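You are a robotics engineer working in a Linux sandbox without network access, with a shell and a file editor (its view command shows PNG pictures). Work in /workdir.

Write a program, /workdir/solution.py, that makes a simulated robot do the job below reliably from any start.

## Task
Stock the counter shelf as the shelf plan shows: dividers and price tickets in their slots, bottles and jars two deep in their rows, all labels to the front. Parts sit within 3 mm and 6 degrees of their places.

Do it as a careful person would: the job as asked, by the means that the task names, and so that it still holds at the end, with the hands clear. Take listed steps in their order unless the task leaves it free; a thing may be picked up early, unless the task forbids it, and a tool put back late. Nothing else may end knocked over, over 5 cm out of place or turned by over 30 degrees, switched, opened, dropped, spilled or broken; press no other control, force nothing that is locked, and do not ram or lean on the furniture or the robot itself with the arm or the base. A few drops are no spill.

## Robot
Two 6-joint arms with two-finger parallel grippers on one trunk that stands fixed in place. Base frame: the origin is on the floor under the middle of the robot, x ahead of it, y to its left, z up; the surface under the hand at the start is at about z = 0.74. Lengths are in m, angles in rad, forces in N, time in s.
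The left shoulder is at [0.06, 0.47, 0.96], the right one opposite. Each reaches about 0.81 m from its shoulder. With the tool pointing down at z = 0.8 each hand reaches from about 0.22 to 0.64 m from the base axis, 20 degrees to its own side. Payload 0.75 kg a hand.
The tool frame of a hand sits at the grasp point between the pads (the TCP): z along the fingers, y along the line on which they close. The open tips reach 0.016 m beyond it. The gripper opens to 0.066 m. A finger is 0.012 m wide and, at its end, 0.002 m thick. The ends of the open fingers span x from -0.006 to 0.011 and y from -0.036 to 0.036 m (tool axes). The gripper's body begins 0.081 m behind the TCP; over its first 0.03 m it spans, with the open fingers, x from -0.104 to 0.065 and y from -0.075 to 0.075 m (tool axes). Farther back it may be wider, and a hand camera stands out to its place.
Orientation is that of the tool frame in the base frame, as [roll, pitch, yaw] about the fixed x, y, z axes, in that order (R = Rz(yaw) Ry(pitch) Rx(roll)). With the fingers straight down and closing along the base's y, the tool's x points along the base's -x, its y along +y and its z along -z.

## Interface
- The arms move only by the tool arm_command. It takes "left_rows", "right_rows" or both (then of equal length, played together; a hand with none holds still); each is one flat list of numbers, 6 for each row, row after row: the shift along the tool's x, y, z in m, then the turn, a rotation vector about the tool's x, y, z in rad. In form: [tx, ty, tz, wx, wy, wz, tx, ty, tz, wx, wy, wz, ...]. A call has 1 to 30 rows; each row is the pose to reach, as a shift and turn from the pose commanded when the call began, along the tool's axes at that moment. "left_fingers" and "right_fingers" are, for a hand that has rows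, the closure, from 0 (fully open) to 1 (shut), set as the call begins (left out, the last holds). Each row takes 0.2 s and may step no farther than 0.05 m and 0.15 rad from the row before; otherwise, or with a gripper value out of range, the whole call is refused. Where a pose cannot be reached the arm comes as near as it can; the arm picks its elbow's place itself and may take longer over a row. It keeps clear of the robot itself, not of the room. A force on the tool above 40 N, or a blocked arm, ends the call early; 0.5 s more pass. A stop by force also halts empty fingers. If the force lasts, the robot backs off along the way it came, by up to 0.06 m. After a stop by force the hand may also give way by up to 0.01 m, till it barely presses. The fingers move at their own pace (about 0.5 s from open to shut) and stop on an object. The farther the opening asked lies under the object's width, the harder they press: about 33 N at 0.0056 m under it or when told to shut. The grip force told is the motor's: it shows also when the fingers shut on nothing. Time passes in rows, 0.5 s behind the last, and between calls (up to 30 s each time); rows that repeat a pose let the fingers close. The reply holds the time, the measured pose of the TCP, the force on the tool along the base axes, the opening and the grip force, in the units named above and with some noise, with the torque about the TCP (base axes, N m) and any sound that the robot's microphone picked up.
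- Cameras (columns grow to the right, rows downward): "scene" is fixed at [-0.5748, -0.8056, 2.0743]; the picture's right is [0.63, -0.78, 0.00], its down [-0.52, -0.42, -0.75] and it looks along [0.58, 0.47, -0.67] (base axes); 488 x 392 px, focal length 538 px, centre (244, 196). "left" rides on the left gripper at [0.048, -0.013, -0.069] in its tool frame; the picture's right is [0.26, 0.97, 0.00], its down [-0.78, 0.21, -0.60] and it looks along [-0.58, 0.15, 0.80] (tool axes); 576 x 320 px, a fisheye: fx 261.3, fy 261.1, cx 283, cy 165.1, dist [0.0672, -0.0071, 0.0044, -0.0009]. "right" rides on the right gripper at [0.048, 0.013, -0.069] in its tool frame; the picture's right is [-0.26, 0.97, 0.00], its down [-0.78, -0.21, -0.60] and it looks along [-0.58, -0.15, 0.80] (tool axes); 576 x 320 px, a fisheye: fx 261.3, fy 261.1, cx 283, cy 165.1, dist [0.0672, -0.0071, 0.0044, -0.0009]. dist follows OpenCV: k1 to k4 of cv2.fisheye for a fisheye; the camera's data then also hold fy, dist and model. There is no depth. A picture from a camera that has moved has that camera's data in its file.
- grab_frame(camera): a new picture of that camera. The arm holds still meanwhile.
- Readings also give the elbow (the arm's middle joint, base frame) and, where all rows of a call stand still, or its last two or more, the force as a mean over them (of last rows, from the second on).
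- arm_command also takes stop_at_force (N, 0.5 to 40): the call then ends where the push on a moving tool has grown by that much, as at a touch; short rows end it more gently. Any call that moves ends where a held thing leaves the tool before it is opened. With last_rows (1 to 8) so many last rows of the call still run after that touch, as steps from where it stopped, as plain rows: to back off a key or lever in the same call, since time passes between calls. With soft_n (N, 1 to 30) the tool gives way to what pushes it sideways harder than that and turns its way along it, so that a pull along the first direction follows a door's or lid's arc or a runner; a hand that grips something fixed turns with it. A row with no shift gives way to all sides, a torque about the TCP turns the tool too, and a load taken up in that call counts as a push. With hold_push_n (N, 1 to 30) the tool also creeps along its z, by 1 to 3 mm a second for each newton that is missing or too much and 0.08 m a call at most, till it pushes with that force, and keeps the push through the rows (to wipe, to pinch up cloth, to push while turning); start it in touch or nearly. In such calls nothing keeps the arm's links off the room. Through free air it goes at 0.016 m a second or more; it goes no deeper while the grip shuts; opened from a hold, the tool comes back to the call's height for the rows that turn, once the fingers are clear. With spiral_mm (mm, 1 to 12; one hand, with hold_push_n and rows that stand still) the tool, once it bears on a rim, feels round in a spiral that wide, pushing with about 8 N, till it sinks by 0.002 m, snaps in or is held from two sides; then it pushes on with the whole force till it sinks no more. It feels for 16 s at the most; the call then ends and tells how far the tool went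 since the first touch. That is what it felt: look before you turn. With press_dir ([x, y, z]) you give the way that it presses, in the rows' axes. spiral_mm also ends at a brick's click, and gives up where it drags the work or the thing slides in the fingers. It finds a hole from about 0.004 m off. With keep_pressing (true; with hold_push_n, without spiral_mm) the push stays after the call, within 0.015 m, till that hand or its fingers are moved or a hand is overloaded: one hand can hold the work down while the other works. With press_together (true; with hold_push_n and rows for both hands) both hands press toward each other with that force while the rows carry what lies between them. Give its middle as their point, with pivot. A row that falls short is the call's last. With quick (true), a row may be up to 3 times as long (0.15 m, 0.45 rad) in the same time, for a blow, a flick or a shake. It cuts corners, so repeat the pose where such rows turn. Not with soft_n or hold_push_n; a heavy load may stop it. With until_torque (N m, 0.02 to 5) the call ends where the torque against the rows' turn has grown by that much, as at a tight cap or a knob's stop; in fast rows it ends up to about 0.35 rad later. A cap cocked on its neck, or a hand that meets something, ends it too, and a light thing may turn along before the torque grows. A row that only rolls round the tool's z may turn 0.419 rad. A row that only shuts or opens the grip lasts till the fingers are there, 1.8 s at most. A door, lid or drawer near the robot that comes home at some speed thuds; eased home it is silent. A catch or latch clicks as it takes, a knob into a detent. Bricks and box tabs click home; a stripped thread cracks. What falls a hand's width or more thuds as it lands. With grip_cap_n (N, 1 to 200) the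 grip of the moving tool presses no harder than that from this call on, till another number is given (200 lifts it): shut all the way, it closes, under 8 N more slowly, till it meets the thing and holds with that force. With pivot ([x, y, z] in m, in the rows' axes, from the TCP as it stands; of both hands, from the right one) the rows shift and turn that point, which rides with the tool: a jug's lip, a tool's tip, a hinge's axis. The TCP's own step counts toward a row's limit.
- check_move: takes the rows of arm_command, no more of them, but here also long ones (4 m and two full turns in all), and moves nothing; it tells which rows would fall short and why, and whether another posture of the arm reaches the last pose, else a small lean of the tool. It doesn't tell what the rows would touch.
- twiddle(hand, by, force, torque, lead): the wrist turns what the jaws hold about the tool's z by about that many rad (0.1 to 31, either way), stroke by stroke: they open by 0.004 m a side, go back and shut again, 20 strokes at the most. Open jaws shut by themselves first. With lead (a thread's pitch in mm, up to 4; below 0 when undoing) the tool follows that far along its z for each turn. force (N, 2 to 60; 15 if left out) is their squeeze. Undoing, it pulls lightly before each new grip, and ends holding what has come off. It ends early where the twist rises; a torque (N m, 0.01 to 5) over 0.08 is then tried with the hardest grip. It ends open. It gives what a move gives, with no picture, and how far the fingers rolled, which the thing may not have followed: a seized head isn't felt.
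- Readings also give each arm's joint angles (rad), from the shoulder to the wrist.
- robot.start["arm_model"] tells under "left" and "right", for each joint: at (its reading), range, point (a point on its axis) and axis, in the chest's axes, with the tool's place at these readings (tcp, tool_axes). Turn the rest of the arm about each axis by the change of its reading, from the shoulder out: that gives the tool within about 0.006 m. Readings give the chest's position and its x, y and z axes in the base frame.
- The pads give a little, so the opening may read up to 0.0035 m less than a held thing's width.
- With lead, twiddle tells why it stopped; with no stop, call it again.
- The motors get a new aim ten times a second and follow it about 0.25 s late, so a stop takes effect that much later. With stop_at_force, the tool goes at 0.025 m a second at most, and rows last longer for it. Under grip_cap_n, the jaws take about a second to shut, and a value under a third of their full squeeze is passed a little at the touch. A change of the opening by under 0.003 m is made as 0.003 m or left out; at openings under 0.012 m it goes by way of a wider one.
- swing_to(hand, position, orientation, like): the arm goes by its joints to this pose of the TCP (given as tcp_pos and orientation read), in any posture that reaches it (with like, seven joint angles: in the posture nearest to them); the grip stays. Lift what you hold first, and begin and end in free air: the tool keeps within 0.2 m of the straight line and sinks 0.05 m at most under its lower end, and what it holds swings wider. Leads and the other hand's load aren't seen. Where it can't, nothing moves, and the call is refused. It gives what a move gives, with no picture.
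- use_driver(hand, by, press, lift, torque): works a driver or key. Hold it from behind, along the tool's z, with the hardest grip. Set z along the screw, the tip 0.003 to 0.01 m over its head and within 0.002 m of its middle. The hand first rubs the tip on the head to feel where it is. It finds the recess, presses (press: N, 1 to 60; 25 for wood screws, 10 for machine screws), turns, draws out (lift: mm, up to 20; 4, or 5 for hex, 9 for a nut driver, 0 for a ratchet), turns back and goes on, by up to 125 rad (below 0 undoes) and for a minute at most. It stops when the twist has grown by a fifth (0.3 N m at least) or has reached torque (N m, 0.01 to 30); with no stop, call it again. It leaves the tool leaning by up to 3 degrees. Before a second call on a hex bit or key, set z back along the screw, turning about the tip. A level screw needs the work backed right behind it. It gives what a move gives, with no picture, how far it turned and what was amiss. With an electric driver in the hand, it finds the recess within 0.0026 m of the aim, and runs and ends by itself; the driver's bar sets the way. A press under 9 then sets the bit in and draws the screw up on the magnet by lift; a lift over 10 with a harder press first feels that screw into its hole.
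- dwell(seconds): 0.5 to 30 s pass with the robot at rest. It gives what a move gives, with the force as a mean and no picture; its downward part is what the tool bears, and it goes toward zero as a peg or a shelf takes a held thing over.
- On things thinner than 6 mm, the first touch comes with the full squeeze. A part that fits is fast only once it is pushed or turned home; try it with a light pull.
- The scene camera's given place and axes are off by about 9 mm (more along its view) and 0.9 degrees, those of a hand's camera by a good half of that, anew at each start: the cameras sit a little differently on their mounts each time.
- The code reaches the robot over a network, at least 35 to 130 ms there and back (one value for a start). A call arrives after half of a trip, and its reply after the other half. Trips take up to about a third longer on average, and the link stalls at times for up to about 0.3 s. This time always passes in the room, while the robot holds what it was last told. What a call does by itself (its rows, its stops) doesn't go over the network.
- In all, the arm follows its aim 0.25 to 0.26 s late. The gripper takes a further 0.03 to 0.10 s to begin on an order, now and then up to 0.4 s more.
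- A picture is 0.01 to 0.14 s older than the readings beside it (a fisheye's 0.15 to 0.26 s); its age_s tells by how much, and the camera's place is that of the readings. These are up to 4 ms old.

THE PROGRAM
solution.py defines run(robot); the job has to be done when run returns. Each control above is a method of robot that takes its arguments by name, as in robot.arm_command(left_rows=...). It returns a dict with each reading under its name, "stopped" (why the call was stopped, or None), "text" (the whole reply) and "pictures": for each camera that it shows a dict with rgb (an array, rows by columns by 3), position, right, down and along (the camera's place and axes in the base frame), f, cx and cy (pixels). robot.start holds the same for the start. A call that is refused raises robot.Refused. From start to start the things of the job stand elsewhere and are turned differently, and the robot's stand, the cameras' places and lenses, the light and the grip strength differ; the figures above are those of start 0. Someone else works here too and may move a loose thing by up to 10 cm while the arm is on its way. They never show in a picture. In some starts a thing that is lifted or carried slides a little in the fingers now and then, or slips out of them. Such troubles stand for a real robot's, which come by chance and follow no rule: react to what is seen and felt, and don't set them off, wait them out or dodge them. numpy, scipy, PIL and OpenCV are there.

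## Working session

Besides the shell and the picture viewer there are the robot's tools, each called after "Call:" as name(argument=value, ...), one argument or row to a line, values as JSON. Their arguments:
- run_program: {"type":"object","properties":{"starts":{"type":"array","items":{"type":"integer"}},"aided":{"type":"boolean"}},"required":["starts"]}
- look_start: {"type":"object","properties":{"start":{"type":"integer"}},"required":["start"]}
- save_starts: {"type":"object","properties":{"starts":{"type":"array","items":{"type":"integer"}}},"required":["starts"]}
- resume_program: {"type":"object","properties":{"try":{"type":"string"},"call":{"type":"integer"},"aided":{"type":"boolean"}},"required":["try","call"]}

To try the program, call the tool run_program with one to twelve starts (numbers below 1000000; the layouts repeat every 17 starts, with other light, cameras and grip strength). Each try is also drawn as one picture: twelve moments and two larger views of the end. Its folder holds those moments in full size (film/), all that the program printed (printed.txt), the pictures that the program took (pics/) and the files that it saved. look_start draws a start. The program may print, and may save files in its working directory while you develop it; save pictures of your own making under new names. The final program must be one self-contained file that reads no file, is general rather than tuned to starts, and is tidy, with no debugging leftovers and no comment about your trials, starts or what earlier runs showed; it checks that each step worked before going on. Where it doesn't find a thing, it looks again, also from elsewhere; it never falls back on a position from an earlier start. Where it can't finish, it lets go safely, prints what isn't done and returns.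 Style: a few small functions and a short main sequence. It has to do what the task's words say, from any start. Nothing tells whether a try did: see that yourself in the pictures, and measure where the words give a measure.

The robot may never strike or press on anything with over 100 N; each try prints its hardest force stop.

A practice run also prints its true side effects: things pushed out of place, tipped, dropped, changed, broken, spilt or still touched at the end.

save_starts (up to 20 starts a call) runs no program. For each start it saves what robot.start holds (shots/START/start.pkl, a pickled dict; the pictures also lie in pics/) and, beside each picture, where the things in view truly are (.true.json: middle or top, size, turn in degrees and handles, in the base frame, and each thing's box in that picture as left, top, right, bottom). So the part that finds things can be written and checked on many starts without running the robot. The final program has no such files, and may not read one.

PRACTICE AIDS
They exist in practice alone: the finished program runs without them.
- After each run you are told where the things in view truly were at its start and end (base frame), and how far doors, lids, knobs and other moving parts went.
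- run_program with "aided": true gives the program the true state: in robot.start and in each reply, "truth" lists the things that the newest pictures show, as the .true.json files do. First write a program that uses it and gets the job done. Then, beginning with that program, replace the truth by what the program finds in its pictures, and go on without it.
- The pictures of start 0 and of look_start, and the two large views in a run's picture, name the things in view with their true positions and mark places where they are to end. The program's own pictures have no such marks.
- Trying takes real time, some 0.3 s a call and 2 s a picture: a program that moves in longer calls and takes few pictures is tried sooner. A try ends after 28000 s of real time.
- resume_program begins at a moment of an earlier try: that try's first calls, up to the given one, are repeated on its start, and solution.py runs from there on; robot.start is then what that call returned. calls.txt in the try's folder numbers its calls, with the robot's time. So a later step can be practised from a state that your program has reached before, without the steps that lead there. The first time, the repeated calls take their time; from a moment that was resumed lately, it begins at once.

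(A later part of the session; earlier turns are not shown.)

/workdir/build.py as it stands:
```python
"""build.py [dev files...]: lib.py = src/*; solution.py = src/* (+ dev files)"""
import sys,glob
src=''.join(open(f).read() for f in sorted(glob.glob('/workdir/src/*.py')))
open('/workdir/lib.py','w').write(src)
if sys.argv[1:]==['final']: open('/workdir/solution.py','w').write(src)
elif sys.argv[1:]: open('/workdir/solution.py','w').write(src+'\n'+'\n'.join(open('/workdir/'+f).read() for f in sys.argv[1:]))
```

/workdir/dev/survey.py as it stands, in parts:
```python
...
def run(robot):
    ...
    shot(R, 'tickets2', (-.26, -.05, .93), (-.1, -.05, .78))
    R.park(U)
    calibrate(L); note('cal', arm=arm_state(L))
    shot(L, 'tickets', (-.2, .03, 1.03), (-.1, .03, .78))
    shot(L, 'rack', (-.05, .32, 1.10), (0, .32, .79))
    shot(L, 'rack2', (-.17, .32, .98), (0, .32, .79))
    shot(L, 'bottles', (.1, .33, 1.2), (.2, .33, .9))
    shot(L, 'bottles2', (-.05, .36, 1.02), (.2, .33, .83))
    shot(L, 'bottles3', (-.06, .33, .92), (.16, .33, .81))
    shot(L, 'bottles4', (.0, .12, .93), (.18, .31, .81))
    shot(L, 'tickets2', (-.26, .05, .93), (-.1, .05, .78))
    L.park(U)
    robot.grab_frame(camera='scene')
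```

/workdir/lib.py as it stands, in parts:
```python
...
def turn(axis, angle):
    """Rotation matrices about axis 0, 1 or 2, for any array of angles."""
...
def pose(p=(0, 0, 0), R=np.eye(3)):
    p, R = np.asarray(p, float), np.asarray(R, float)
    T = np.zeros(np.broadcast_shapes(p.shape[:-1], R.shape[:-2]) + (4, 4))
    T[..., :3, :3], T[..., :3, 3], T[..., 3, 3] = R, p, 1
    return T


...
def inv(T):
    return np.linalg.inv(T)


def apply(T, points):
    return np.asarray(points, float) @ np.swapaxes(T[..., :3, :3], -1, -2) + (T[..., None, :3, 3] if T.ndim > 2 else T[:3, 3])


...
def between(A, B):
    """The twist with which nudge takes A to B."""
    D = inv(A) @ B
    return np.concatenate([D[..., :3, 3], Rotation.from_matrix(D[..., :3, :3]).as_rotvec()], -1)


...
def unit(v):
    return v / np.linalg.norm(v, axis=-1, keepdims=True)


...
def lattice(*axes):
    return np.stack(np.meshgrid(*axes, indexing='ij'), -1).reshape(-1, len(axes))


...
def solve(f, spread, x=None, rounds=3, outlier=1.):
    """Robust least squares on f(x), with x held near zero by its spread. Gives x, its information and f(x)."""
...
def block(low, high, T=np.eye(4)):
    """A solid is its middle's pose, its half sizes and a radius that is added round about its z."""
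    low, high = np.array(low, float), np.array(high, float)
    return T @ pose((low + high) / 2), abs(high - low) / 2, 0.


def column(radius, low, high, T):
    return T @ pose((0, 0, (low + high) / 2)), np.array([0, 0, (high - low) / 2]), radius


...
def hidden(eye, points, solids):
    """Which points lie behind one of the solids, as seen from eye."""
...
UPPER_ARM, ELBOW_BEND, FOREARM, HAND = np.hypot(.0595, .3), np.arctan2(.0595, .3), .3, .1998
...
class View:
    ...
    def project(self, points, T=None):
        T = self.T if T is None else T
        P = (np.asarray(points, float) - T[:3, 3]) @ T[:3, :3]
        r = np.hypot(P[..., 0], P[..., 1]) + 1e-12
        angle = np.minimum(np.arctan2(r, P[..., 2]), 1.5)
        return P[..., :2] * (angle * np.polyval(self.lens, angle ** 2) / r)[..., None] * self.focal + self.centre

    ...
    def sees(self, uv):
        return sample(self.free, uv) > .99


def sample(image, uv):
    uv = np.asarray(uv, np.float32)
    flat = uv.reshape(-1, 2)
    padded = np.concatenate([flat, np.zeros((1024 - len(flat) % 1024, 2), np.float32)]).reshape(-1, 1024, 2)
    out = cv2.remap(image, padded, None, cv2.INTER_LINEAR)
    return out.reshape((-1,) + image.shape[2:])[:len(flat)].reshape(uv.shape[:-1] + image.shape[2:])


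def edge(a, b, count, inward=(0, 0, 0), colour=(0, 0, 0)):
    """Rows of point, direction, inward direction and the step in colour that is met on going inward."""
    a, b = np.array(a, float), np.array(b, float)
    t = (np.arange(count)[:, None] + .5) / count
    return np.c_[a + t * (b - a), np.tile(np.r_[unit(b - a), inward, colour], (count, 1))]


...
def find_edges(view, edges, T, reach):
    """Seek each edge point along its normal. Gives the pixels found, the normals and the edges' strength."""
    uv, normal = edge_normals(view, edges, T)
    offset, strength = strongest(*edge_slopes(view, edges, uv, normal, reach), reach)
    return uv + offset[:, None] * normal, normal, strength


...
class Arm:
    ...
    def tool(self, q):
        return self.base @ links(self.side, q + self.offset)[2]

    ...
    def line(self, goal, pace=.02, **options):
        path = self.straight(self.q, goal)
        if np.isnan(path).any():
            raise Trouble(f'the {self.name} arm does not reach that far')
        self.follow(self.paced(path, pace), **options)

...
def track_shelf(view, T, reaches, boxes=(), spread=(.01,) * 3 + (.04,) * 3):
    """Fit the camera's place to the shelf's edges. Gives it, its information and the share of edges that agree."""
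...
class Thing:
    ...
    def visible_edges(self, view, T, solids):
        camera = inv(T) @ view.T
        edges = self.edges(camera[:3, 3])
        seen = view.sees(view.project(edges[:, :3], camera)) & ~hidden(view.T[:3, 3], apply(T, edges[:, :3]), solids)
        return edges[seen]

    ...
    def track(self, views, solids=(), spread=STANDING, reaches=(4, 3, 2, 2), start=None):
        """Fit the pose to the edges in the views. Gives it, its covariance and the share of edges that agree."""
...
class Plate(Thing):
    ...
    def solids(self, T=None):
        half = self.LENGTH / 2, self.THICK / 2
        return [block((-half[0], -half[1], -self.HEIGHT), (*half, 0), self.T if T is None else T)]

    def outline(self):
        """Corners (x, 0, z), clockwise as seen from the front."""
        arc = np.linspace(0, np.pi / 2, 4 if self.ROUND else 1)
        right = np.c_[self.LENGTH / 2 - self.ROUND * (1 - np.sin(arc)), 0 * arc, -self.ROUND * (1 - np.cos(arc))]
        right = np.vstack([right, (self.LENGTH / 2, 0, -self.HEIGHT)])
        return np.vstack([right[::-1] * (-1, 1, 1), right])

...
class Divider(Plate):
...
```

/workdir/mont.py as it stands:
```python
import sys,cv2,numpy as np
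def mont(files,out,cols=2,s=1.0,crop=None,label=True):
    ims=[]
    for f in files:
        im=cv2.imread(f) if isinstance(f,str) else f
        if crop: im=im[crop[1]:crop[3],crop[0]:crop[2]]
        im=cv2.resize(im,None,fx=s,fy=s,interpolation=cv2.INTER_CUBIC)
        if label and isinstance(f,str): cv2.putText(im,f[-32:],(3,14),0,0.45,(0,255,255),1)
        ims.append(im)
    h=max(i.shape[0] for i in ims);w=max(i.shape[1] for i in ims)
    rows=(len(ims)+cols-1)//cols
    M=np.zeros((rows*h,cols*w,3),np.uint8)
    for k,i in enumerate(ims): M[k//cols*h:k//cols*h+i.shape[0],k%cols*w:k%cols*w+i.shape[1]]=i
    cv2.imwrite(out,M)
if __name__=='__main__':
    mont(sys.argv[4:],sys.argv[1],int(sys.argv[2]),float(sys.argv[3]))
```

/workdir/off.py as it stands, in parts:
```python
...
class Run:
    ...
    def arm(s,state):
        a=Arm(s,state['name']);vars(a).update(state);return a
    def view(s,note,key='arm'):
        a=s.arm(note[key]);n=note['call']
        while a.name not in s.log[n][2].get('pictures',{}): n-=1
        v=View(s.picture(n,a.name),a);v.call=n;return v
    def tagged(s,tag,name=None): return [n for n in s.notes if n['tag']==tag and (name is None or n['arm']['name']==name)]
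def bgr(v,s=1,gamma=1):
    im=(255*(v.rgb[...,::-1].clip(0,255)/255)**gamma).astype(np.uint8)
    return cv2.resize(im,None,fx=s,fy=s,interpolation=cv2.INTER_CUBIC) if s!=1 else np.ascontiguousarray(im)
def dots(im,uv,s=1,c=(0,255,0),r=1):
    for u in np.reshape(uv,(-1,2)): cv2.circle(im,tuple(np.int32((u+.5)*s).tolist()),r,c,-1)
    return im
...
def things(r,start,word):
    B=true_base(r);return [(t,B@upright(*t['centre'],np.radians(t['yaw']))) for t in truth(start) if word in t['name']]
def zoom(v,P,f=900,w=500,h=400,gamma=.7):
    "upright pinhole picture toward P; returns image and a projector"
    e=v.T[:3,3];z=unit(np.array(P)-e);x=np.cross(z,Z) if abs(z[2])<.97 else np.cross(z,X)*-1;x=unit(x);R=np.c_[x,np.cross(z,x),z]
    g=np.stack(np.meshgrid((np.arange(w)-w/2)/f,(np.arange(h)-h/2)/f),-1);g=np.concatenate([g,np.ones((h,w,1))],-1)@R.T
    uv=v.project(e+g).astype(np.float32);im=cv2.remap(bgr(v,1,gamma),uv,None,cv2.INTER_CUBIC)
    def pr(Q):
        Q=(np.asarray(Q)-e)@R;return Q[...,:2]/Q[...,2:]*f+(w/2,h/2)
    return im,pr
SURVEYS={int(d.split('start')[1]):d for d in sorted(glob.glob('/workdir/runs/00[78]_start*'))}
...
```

```bash
cd /workdir && export OMP_NUM_THREADS=1 OPENBLAS_NUM_THREADS=1 && rm -f tmp/a.png && cat > tmp/t5.py <<'E'
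import sys;sys.path.insert(0,'/workdir')
from off import *
np.set_printoptions(precision=1)
ims=[]
for d in('010_start3','010_start0'):
  r=Run(d)
  for n in r.notes:
    if n['tag'] in('hover','low','pressed','spiral','after','shut','lifted'):
        a=r.arm(n['arm']);v=r.view(n);o=''
        p=Divider(a.T@a.hold) if n['tag']!='after' else Divider(n['T'])
        if n['tag'] not in('shut','lifted'):
            T,H,share=track_shelf(v,v.T,(8,6,4,3,2,2),p.solids());tool=T@inv(a.mount)
            o='cam err %s %s %.2f'%((tool[:3,3]-a.T[:3,3])*1e3,np.degrees(Rotation.from_matrix(tool[:3,:3]@a.T[:3,:3].T).as_rotvec()),share)
        T2,cov,share=p.track([v],[],spread=(.003,.0005,.003,.01,.05,.01),reaches=(8,6,4,3,2,2));e=between(p.T,T2)
        print(d[-1],n['call'],n['tag'],o,'| plate',e[:3]*1e3,np.degrees(e[3:]),'%.2f'%share,'sd',np.sqrt(np.diag(cov))*[1e3,1e3,1e3,57,57,57])
        if n['tag'] in('low','pressed','after') and len(ims)<9:
            im=bgr(v,3,.8);dots(im,v.project(apply(T2,p.visible_edges(v,T2,[])[:,:3])),3);ims.append(im[:,600:1200])
mont(ims[:3]+ims[6:9],'/workdir/tmp/a.png',3,.9)
E
python3 tmp/t5.py
```

```text
3 39 shut  | plate [-1.2 -1.2  2.2] [ 1.6  0.8 -0.1] 0.84 sd [2.4 0.3 1.6 0.2 1.7 0.3]
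3 41 lifted  | plate [ 3.1 -1.   2.8] [ 0.4 -2.1  0.4] 0.81 sd [2.5 0.3 1.6 0.2 1.6 0.3]
3 43 hover cam err [-0.1 -0.1 -0.3] [ 0.1 -0.1 -0. ] 0.97 | plate [ 2.2 -0.3 -0.2] [ 0.1 -2.   0.1] 0.83 sd [2.4 0.3 1.6 0.2 1.6 0.3]
3 48 low cam err [-0.4 -0.2 -0.2] [ 0.1 -0.1 -0. ] 0.95 | plate [ 1.8 -0.1  0.3] [ 0.1 -2.3 -0. ] 0.86 sd [2.4 0.3 1.6 0.2 1.6 0.3]
3 53 pressed cam err [-0.5  0.1 -0.1] [ 0.1 -0.1  0.1] 0.94 | plate [ 1.6 -0.3  2.5] [ 1.7 -3.8  0.3] 0.81 sd [2.4 0.3 1.6 0.2 1.6 0.3]
3 55 spiral cam err [-0.4 -0.6 -0.1] [ 0.1  0.1 -0. ] 0.94 | plate [5.2 0.1 0.1] [-1.2 -4.6  0.7] 0.72 sd [2.6 0.3 1.8 0.2 1.8 0.3]
3 59 after cam err [-0.3 -0.3  0.2] [0.1 0.  0. ] 0.82 | plate [-2.6  1.2 -1.6] [-0.1  0.6 -0.6] 0.24 sd [0.3 0.2 0.4 0.3 0.4 0.2]
3 71 shut  | plate [ 0.  -0.2 -0.5] [-0.3 -1.   0.8] 0.47 sd [2.9 0.4 2.8 0.4 2.4 0.3]
3 73 lifted  | plate [ 0.   0.1 -0.4] [ 0.6 -0.2  0.1] 0.10 sd [3.  0.4 2.8 0.3 2.8 0.6]
3 75 hover cam err [-0.4 -0.3  0.6] [ 0.1 -0.1  0. ] 0.81 | plate [ 0.1 -0.9 -1.5] [-1.3 -0.3  0.2] 0.42 sd [3.  0.4 3.  0.4 2.8 0.3]
3 80 low cam err [-0.2 -0.5  0.4] [ 0.  0. -0.] 0.87 | plate [-0.  -0.5 -1. ] [-0.7  0.2 -0.1] 0.41 sd [3.  0.4 2.9 0.4 2.7 0.3]
3 85 pressed cam err [-0.1 -0.7  0.2] [ 0.   0.1 -0. ] 0.75 | plate [ 0.9 -1.7 -5.7] [ 0.3 -1.9  0.1] 0.75 sd [2.9 0.3 2.5 0.2 2.4 0.2]
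3 87 spiral cam err [ 5.9 -0.5 -0.2] [-0.1  0.1  0.1] 0.33 | plate [-0.2  0.3  2.1] [-0.  -2.4  0.5] 0.28 sd [3.  0.4 2.  0.6 2.2 0.4]
3 91 after cam err [ 1.6 -0.5  0.1] [-0.1  0.1  0.1] 0.35 | plate [-0.1  0.3  1.7] [-0.  -2.   0.4] 0.27 sd [3.  0.4 2.  0.6 2.2 0.4]
0 39 shut  | plate [-3.9 -1.4  0.2] [ 0.7  1.  -0.5] 0.65 sd [1.8 0.3 1.7 0.2 1.7 0.3]
0 41 lifted  | plate [-5.  -1.4  0. ] [ 0.4  2.  -0.3] 0.83 sd [1.8 0.3 1.6 0.2 1.6 0.2]
0 43 hover cam err [-0.2 -0.1 -0.2] [ 0.1  0.  -0. ] 0.90 | plate [-3.9 -0.4 -1.1] [ 1.   3.4 -0.5] 0.78 sd [1.8 0.3 1.7 0.2 1.5 0.2]
0 48 low cam err [-0.1  0.1 -0.2] [ 0.1  0.1 -0. ] 0.89 | plate [-5.1 -0.5 -1.5] [ 0.1  5.8 -0.1] 0.67 sd [1.8 0.3 1.8 0.2 1.5 0.3]
0 53 pressed cam err [-0.4 -0.3 -0.5] [ 0.   0.1 -0. ] 0.90 | plate [-3.5 -0.  -1.2] [0.6 5.1 0. ] 0.34 sd [2.5 0.4 2.  0.3 2.  0.4]
0 55 spiral cam err [-0.5 -0.2 -1. ] [ 0.1  0.9 -0.1] 0.87 | plate [-1.5 -0.1  1.2] [0.9 4.9 0.7] 0.48 sd [2.  0.3 1.8 0.3 1.8 0.3]
0 59 after cam err [-0.2 -0.2 -0. ] [ 0.2 -0.   0.1] 0.84 | plate [ 0.3  1.1 -2.6] [-0.1 -7.8  0.3] 0.37 sd [0.5 0.2 2.5 0.2 1.  0.1]
0 70 shut  | plate [ 2.9 -0.2  0.2] [-0.9 -0.2 -0.2] 0.80 sd [1.2 0.3 1.5 0.2 1.9 0.3]
0 72 lifted  | plate [ 1.8 -0.3  0.9] [-1.   0.   0.1] 0.67 sd [1.2 0.4 1.6 0.3 2.  0.3]
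0 74 hover cam err [-0.2 -1.3  0.5] [0.2 0.2 0.2] 0.88 | plate [ 1.6 -0.   1.6] [-0.3  0.1  0.5] 0.67 sd [1.2 0.4 1.7 0.3 2.  0.3]
0 79 low cam err [-0.6 -0.9  0.2] [ 0.1 -0.   0.1] 0.71 | plate [ 2.8 -0.   0.9] [ 0.1 -0.4  0.1] 0.76 sd [1.2 0.4 1.6 0.3 2.  0.3]
0 84 pressed cam err [-0.7 -0.7  0.1] [-0.1  0.1  0.1] 0.67 | plate [2.5 0.1 0.5] [-0.  -0.9 -0.1] 0.73 sd [1.2 0.4 1.6 0.3 2.  0.3]
0 86 spiral cam err [-1.4 -0.6 -0.1] [ 0. -0.  0.] 0.72 | plate [ 2.  -0.2  2.5] [-0.8  0.2  0.6] 0.72 sd [1.2 0.4 1.6 0.3 2.  0.3]
0 90 after cam err [-0.  -1.2  0.5] [0.1 0.3 0.2] 0.72 | plate [ 0.5 -2.3 -0.1] [-1.  -0.6  0.1] 0.43 sd [2.7 0.1 2.  0.2 2.  0.2]
```

View /workdir/tmp/a.png

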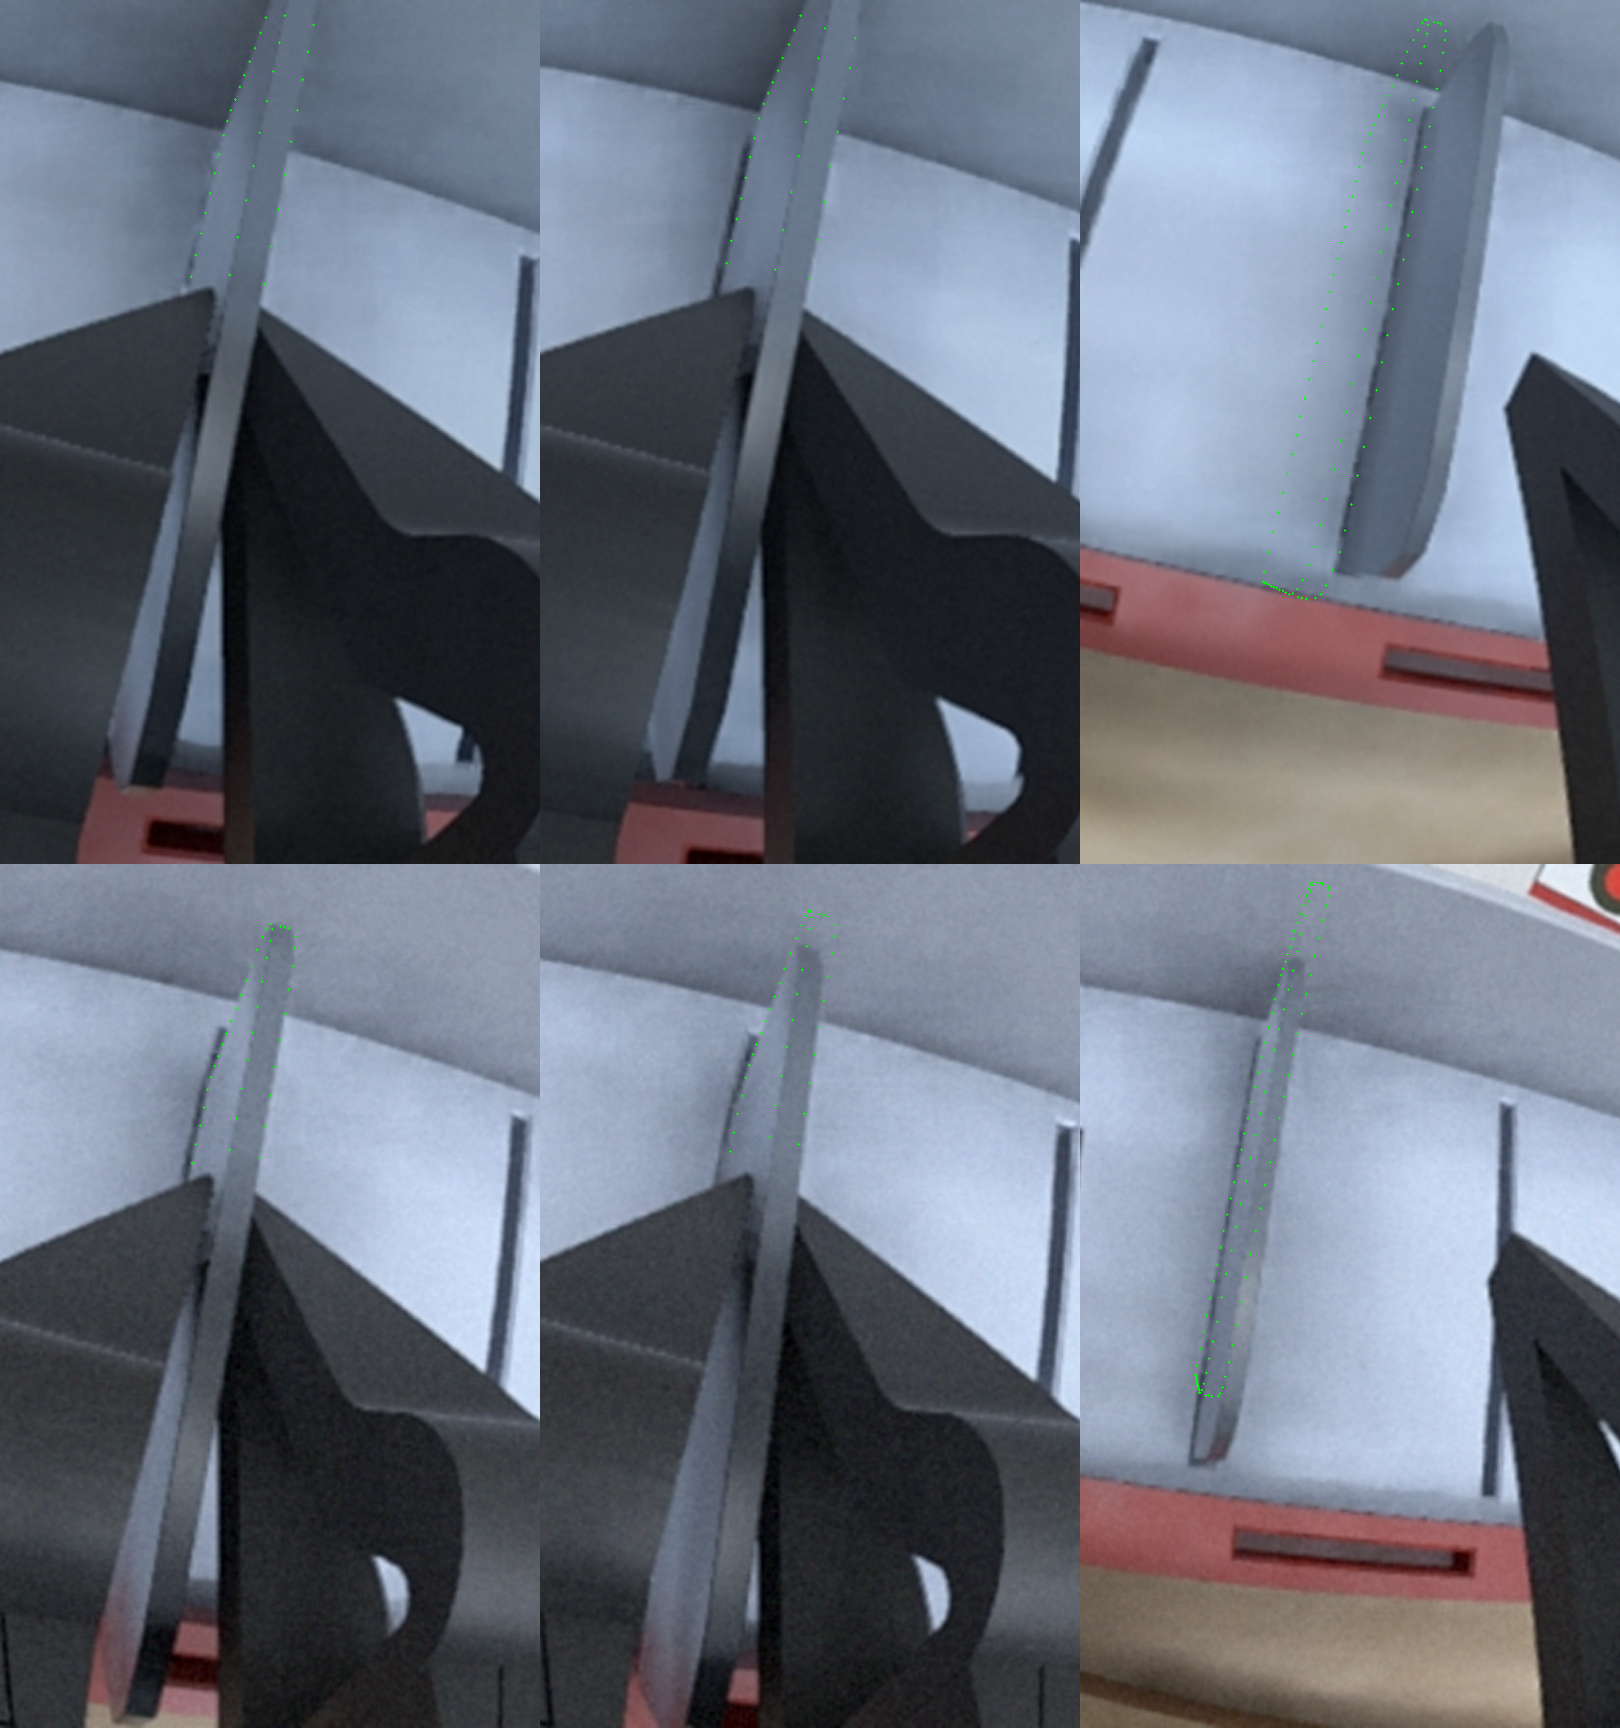

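```bash
cd /workdir
export OMP_NUM_THREADS=1 OPENBLAS_NUM_THREADS=1 && rm -f tmp/a.png && cat > tmp/t6.py <<'E'
import sys;sys.path.insert(0,'/workdir')
from off import *
ims=[]
for s,tag,word,k in((17,'jars6','jar',0),(21,'jars4','jar',1),(24,'jars5','jar',0),(22,'jars6','jar',0),(17,'bottles2','bottle',1),(21,'bottles2','bottle',1),(24,'bottles2','bottle',0),(22,'bottles2','bottle',1)):
    r=Run(SURVEYS[s]);v=r.view(r.tagged(tag)[0]);th=sorted(things(r,s,word),key=lambda t:np.linalg.norm(t[1][:3,3]-v.T[:3,3]))
    t,T=th[0];im,pr=zoom(v,T[:3,3],f=700 if word=='jar' else 750,w=420,h=600);ims.append(im);print(t,v.T[:3,3])
mont(ims,'/workdir/tmp/a.png',4)
E
python3 tmp/t6.py
```

```text
{'name': 'herb dip jar', 'centre': [0.382, -0.296, 0.788], 'size': [0.054, 0.054, 0.088], 'yaw': -136.0, 'tilt': 0, 'foot_top_z': [0.744, 0.832], 'box': [-14, -15, 0, 10]} [-0.1393 -0.2005  0.932 ]
{'name': 'tandoori dip jar', 'centre': [0.472, -0.482, 0.788], 'size': [0.054, 0.054, 0.088], 'yaw': -98.0, 'tilt': 0, 'foot_top_z': [0.744, 0.832]} [-0.079  -0.5206  0.932 ]
{'name': 'tandoori dip jar', 'centre': [0.423, -0.406, 0.788], 'size': [0.054, 0.054, 0.088], 'yaw': -109.0, 'tilt': 0, 'foot_top_z': [0.744, 0.832], 'box': [-32, 67, -24, 86]} [-0.1911 -0.3519  0.9212]
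{'name': 'herb dip jar', 'centre': [0.382, -0.301, 0.788], 'size': [0.054, 0.054, 0.088], 'yaw': -99.0, 'tilt': 0, 'foot_top_z': [0.744, 0.832], 'box': [-23, 20, -9, 44]} [-0.1398 -0.1979  0.9309]
{'name': 'coriander sauce bottle', 'centre': [0.6, 0.247, 0.842], 'size': [0.047, 0.047, 0.196], 'yaw': -114.0, 'tilt': 0, 'foot_top_z': [0.744, 0.94], 'box': [273, 151, 310, 281]} [-0.0504  0.3598  1.0209]
{'name': 'coriander sauce bottle', 'centre': [0.565, 0.231, 0.842], 'size': [0.047, 0.047, 0.196], 'yaw': -66.0, 'tilt': 0, 'foot_top_z': [0.744, 0.94], 'box': [300, 194, 354, 325]} [-0.0501  0.3601  1.0189]
{'name': 'coriander sauce bottle', 'centre': [0.664, 0.286, 0.842], 'size': [0.047, 0.047, 0.196], 'yaw': -41.0, 'tilt': 0, 'foot_top_z': [0.744, 0.94], 'box': [310, 220, 358, 327]} [-0.0488  0.3599  1.0194]
{'name': 'coriander sauce bottle', 'centre': [0.546, 0.37, 0.842], 'size': [0.047, 0.047, 0.196], 'yaw': -123.0, 'tilt': 0, 'foot_top_z': [0.744, 0.94], 'box': [277, 132, 308, 232]} [-0.0487  0.3602  1.02  ]
```

View /workdir/tmp/a.png

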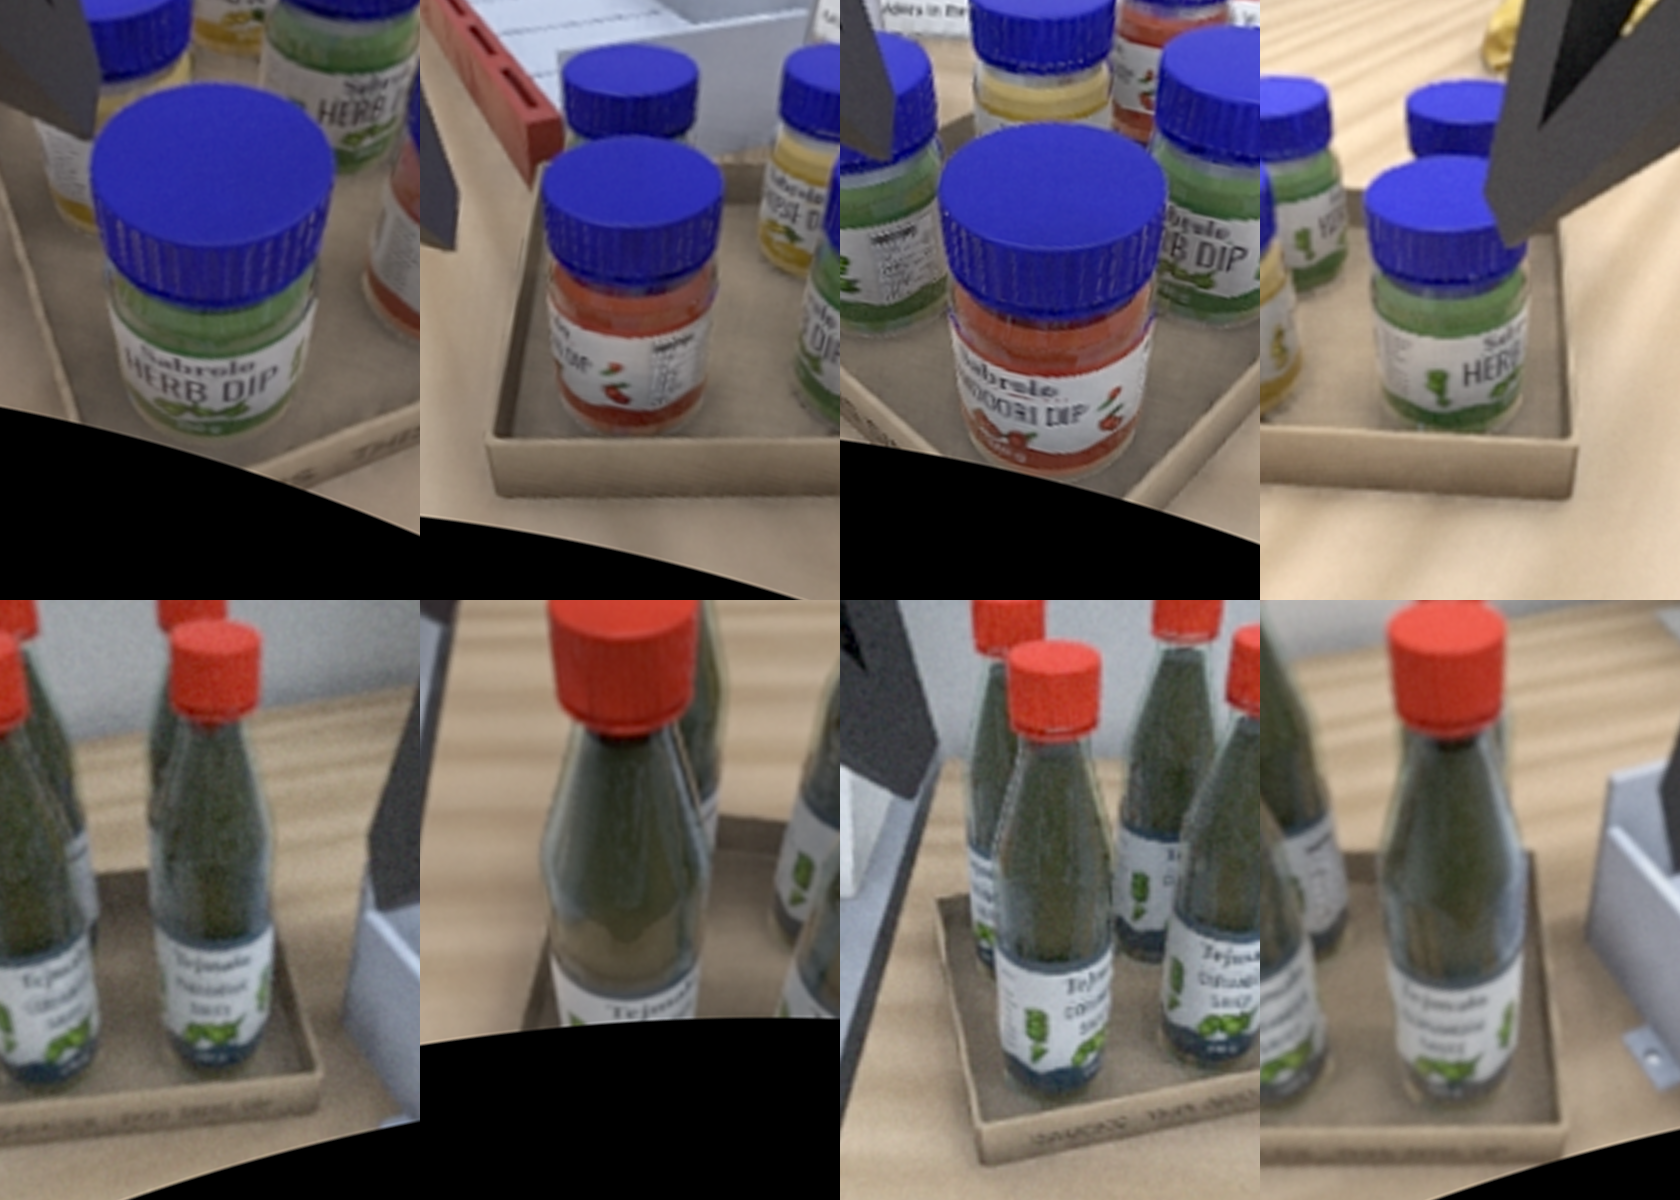

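```bash
cd /workdir && export OMP_NUM_THREADS=1 OPENBLAS_NUM_THREADS=1 && cat > src/f_containers.py <<'E'
def rim(radius, z, angles, inward, colour):
    """Edge rows along a level circle. Inward is given as (outward from the axis, up)."""
    out = np.c_[np.cos(angles), np.sin(angles), 0 * angles]
    return np.c_[out * radius + Z * z, np.cross(Z, out), out * inward[0] + Z * inward[1], np.tile(colour, (len(angles), 1))]


def flanks(eye, radius, top, bottom, count, colour):
    """Edge rows along the two sides of an upright cylinder's outline."""
    angles = np.arctan2(eye[1], eye[0]) + np.arccos(min(radius / np.hypot(*eye[:2]), 1)) * np.array([1, -1])
    return [edge(radius * out + Z * top, radius * out + Z * bottom, count, -out, colour) for out in turn(2, angles) @ X]


class Container(Thing):
    """A bottle or a jar, with a coloured cap."""
    STANDING = (.005, .005, .0007, .001, .001, 1e-4)

    def solids(self, T=None):
        return [column(radius, low, high, self.T if T is None else T) for radius, low, high in self.PROFILE]

    def cap_edges(self, eye):
        toward, half = np.arctan2(eye[1], eye[0]), np.arccos(min(self.CAP / np.hypot(*eye[:2]), 1))
        angles = np.linspace(-np.pi, np.pi, int(self.CAP * 1600), endpoint=False)
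        near = abs(angles) < half
        out = [rim(self.CAP - .0003, -.0003, toward + angles[~near if eye[2] > 0 else near], (-1, -.1), self.TINT)]
        if half:
            out += [rim(self.CAP, -self.SKIRT, toward + angles[abs(angles) < half - .3], (0, 1), self.TINT),
                    *flanks(eye, self.CAP, -.003, .003 - self.SKIRT, 5, self.TINT)]
        return out

    def edges(self, eye):
        return np.vstack(self.cap_edges(eye))

    @classmethod
    def candidates(cls, view, middle, span):
        """Poses, best first, at which the view shows a disc like this kind's cap."""
        size, radius = int(span * 2000), cls.CAP * 1000
        grid = lattice(np.arange(size), np.arange(size), [0])[:, [1, 0, 2]] / 1000 + (middle[0] - span, middle[1] - span, cls.STORED)
        uv = view.project(grid).reshape(size, size, 2)
        free = sample(view.free, uv)
        tint = sample(np.float32(cls.tinted(view.rgb + 8)), uv) * free
        reach = np.hypot(*np.indices((81, 81)) - 40)
        disc, ring = np.float32(reach < radius - 1), np.float32(abs(reach - radius - 3) < 2)
        inside = cv2.filter2D(tint, -1, disc / disc.sum())
        covered = inside / (cv2.filter2D(free, -1, disc / disc.sum()) + 1e-3)
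        score = covered - .5 * cv2.filter2D(tint, -1, ring / ring.sum())
        out = []
        peaks = np.argwhere((score == cv2.dilate(score, np.ones((21, 21)))) & (score > .62) & (covered > .9) & (inside > .5))
        for v, u in sorted(peaks, key=lambda peak: -score[tuple(peak)]):
            T = pose(grid[v * size + u])
            if all(np.linalg.norm(T - other) > 2 * cls.RADIUS - .01 for other in out):
                out.append(T)
        return out


class Jar(Container):
    RADIUS, HEIGHT, CAP, SKIRT, STORED, TINT = .027, .088, .026, .021, .832, (-.4, -.3, .7)
    PROFILE = [(RADIUS, -HEIGHT, 0)]

    @staticmethod
    def tinted(rgb):
        return rgb[..., 2] > 1.8 * rgb[..., :2].max(-1)


class Bottle(Container):
    RADIUS, HEIGHT, CAP, SKIRT, STORED, TINT = .0235, .196, .0145, .021, .940, (.7, -.4, -.3)
    PROFILE = [(RADIUS, -HEIGHT, -.055), (.018, -.055, -.035), (CAP, -.035, 0)]

    @staticmethod
    def tinted(rgb):
        return (rgb[..., 0] > 2 * rgb[..., 1:].max(-1)) & (rgb[..., 0] > 90)


E
python3 build.py && cat > tmp/t7.py <<'E'
import sys;sys.path.insert(0,'/workdir')
from off import *
np.set_printoptions(precision=2)
OUT=[]
for s,d in sorted(SURVEYS.items()):
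    r=Run(d)
    for cls,tags,word,mid,N in((Jar,['jars']+['jars%d'%i for i in range(2,7)],'jar',(.03,-.36),6),(Bottle,('bottles','bottles2','rack2','bottles3','bottles4'),'bottle',(.2,.33),4)):
        notes=[n for t in tags for n in r.tagged(t)];views=[r.view(n) for n in notes]
        C=[cls(T) for T in cls.candidates(views[0],np.array(mid),.25)];sh=[];res=[]
        for c in C:
            others=[x for o in C if o is not c for x in o.solids()]
            c.T,_,share=c.track(views[:1],others,reaches=(6,4,3));c.T,_,share=c.track(views,others);sh.append(share)
        # dims
        obs=[]
        for c in C:
            others=[x for o in C if o is not c for x in o.solids()]
            for v in views:
                cam=inv(c.T)@v.T
                for k,e in enumerate(c.cap_edges(cam[:3,3])):
                    e=e[v.sees(v.project(e[:,:3],cam))&~hidden(v.T[:3,3],apply(c.T,e[:,:3]),others)]
                    if not len(e): continue
                    uv,nr,st=find_edges(v,e,cam,4);g=st>8
                    obs.append((C.index(c),v,min(k,2),e[g,:3],uv[g],nr[g]))
        def f(x):
            o=[]
            for i,v,k,P,uv,nr in obs:
                P=P+unit(P*(1,1,0))*x[[0,1,1][k]]+Z*[x[2],x[3],0][k]+np.r_[x[4+2*i:6+2*i],0]
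                o.append(((v.project(apply(C[i].T,P))-uv)*nr).sum(1)*2)
            return np.concatenate(o)
        x,H,rr=solve(f,[.005]*(4+2*len(C)))
        print(s,word,len(C),np.array(sh),'rtop,rside,ztop,zskirt',x[:4]*1e3,'med',np.median(abs(rr))/2)
        th=things(r,s,word)
        for c in C:
            t=min(th,key=lambda t:np.linalg.norm(t[1][:2,3]-c.T[:2,3]))
            OUT.append(dict(s=s,word=word,T=c.T,name=t[0]['name'] if np.linalg.norm(t[1][:2,3]-c.T[:2,3])<.02 else None,yaw=np.radians(t[0]['yaw']),tags=tags))
pickle.dump(OUT,open('/workdir/tmp/cont.pkl','wb'))
E
python3 tmp/t7.py
```

```text
17 jar 5 [0.71 0.72 0.68 0.74 0.72] rtop,rside,ztop,zskirt [ 0.03 -0.18 -0.21 -0.05] med 0.45901057608693374
17 bottle 4 [0.7  0.79 0.81 0.88] rtop,rside,ztop,zskirt [ 0.17 -0.03  0.05 -0.83] med 0.30176283662955494
18 jar 6 [0.91 0.84 0.86 0.84 0.81 0.89] rtop,rside,ztop,zskirt [ 0.12  0.02 -0.24  0.23] med 0.20614499692077956
18 bottle 4 [0.74 0.74 0.85 0.8 ] rtop,rside,ztop,zskirt [ 0.14 -0.02 -0.1  -1.44] med 0.402015188367905
19 jar 6 [0.94 0.83 0.84 0.81 0.87 0.84] rtop,rside,ztop,zskirt [ 0.17 -0.19 -0.51  0.33] med 0.21372548459249233
19 bottle 3 [0.75 0.89 0.86] rtop,rside,ztop,zskirt [ 0.15 -0.11  0.37 -0.75] med 0.1374299617369837
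20 jar 6 [0.82 0.85 0.89 0.79 0.85 0.83] rtop,rside,ztop,zskirt [ 0.16 -0.3  -0.41  0.53] med 0.23491838283476707
20 bottle 4 [0.77 0.8  0.82 0.82] rtop,rside,ztop,zskirt [ 0.11  0.03  0.48 -0.92] med 0.20056000422447268
21 jar 5 [0.88 0.84 0.84 0.86 0.81] rtop,rside,ztop,zskirt [ 0.05 -0.13 -0.16  0.09] med 0.2904233643050066
21 bottle 4 [0.53 0.5  0.54 0.67] rtop,rside,ztop,zskirt [ 0.24  0.04  0.85 -0.24] med 0.39792545185590233
22 jar 5 [0.79 0.8  0.78 0.87 0.83] rtop,rside,ztop,zskirt [ 0.12 -0.04 -0.25  0.18] med 0.2577255268124141
22 bottle 4 [0.73 0.74 0.76 0.73] rtop,rside,ztop,zskirt [-0.02  0.05  0.02 -0.74] med 0.4400609583241972
24 jar 6 [0.89 0.91 0.86 0.82 0.87 0.88] rtop,rside,ztop,zskirt [ 0.06  0.01 -0.19  0.23] med 0.23229478188197156
24 bottle 4 [0.78 0.81 0.81 0.85] rtop,rside,ztop,zskirt [ 0.19  0.02  0.06 -0.92] med 0.17961080466379958
26 jar 5 [0.87 0.91 0.84 0.88 0.85] rtop,rside,ztop,zskirt [ 0.09 -0.14 -0.24  0.28] med 0.2690145078017002
26 bottle 3 [0.73 0.85 0.77] rtop,rside,ztop,zskirt [ 0.18 -0.16  0.26 -0.85] med 0.20479102218796935
27 jar 6 [0.85 0.82 0.79 0.76 0.8  0.83] rtop,rside,ztop,zskirt [ 0.13 -0.21 -0.28  0.  ] med 0.2896603706096861
27 bottle 4 [0.64 0.62 0.79 0.61] rtop,rside,ztop,zskirt [ 0.01 -0.14  1.16 -0.23] med 0.36825278512187165
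28 jar 6 [0.88 0.85 0.8  0.85 0.84 0.75] rtop,rside,ztop,zskirt [ 0.3  -0.14 -0.34  0.4 ] med 0.34979308738495773
28 bottle 4 [0.6  0.75 0.78 0.73] rtop,rside,ztop,zskirt [ 0.08 -0.06 -0.06 -0.94] med 0.3796766941633398
30 jar 5 [0.94 0.88 0.91 0.87 0.76] rtop,rside,ztop,zskirt [ 0.04 -0.02 -0.18  0.21] med 0.1631726251434769
30 bottle 4 [0.72 0.79 0.84 0.88] rtop,rside,ztop,zskirt [-0.1  -0.03  0.41 -0.8 ] med 0.3896736040699743
31 jar 6 [0.88 0.87 0.92 0.83 0.87 0.83] rtop,rside,ztop,zskirt [ 0.12 -0.05 -0.27  0.25] med 0.2138902579823126
31 bottle 4 [0.52 0.6  0.67 0.65] rtop,rside,ztop,zskirt [-0.12 -0.28  1.32 -0.17] med 0.3477031200706931
33 jar 6 [0.85 0.88 0.86 0.83 0.86 0.84] rtop,rside,ztop,zskirt [ 0.14 -0.09 -0.25  0.21] med 0.25071226067501795
33 bottle 4 [0.79 0.71 0.83 0.79] rtop,rside,ztop,zskirt [ 0.05  0.14  0.23 -1.24] med 0.31481964847573457
```

```bash
cd /workdir && export OMP_NUM_THREADS=1 OPENBLAS_NUM_THREADS=1 && sed -i 's/.196, .0145, .021,/.196, .0145, .022,/' src/f_containers.py && python3 build.py && rm -f tmp/a.png && cat > tmp/t8.py <<'E'
import sys;sys.path.insert(0,'/workdir')
from off import *
OUT=pickle.load(open('/workdir/tmp/cont.pkl','rb'));acc={};side={}
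ang=np.radians(np.arange(-180,180,1.))
for s,d in sorted(SURVEYS.items()):
    r=Run(d)
    for word,cls in(('jar',Jar),('bottle',Bottle)):
        C=[o for o in OUT if o['s']==s and o['word']==word];views=[r.view(n) for t in C[0]['tags'] for n in r.tagged(t)]
        if len(C)<(6 if word=='jar' else 4): continue
        for o in C:
            if not o['name']: continue
            others=[x for p in C if p is not o for x in cls(p['T']).solids()]+[block((-1,-1,0),(1,1,.75))]
            zs=np.arange(-.0,-cls.HEIGHT,-.0005) if word=='jar' else np.arange(-.11,-cls.HEIGHT,-.0005)
            a=o['yaw']+ang;nrm=np.c_[np.cos(a),np.sin(a),0*a];P=o['T'][:3,3]+nrm[None]*cls.RADIUS+zs[:,None,None]*Z
            for v in views:
                e=v.T[:3,3]-P;dist=np.linalg.norm(e,axis=-1);c=(e*nrm).sum(-1)/dist;uv=v.project(P)
                w=(c.clip(0)/dist*.2)**4*v.sees(uv)*~hidden(v.T[:3,3],P.reshape(-1,3),others).reshape(P.shape[:2])
                A=acc.setdefault(o['name'],[0,0]);A[0]=A[0]+sample(v.rgb,uv)*w[...,None];A[1]=A[1]+w
                e=v.T[:3,3]-o['T'][:3,3]
                if e[2]<np.hypot(*e[:2])*.8:
                    t=unit(np.cross(Z,e));Q=o['T'][:3,3]+np.arange(-.035,.035,.0005)[None,:,None]*t+np.arange(.005,-cls.HEIGHT-.005,-.0005)[:,None,None]*Z
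                    uv=v.project(Q);w=v.sees(uv)*~hidden(v.T[:3,3],Q.reshape(-1,3),others).reshape(Q.shape[:2])*(.2/np.linalg.norm(e))**4
                    A=side.setdefault(o['name'],[0,0]);A[0]=A[0]+sample(v.rgb,uv)*w[...,None];A[1]=A[1]+w
def im(A,sx,sy): return cv2.resize((A[0]/(A[1][...,None]+1e-9)*1.3).clip(0,255).astype(np.uint8)[...,::-1],None,fx=sx,fy=sy,interpolation=cv2.INTER_CUBIC)
ims=[im(A,2,2) for A in acc.values()]
for i in ims:
    cv2.line(i,(361,0),(361,20),(0,255,255))
    for k in range(0,i.shape[0],40): cv2.line(i,(0,k),(12,k),(0,255,255))
mont(ims,'/workdir/tmp/b.png',2);mont([im(A,2,2) for A in side.values()],'/workdir/tmp/a.png',4);print(list(acc))
E
python3 tmp/t8.py
```

```text
['coriander sauce bottle', 'herb dip jar', 'tandoori dip jar', 'cheese dip jar']
```

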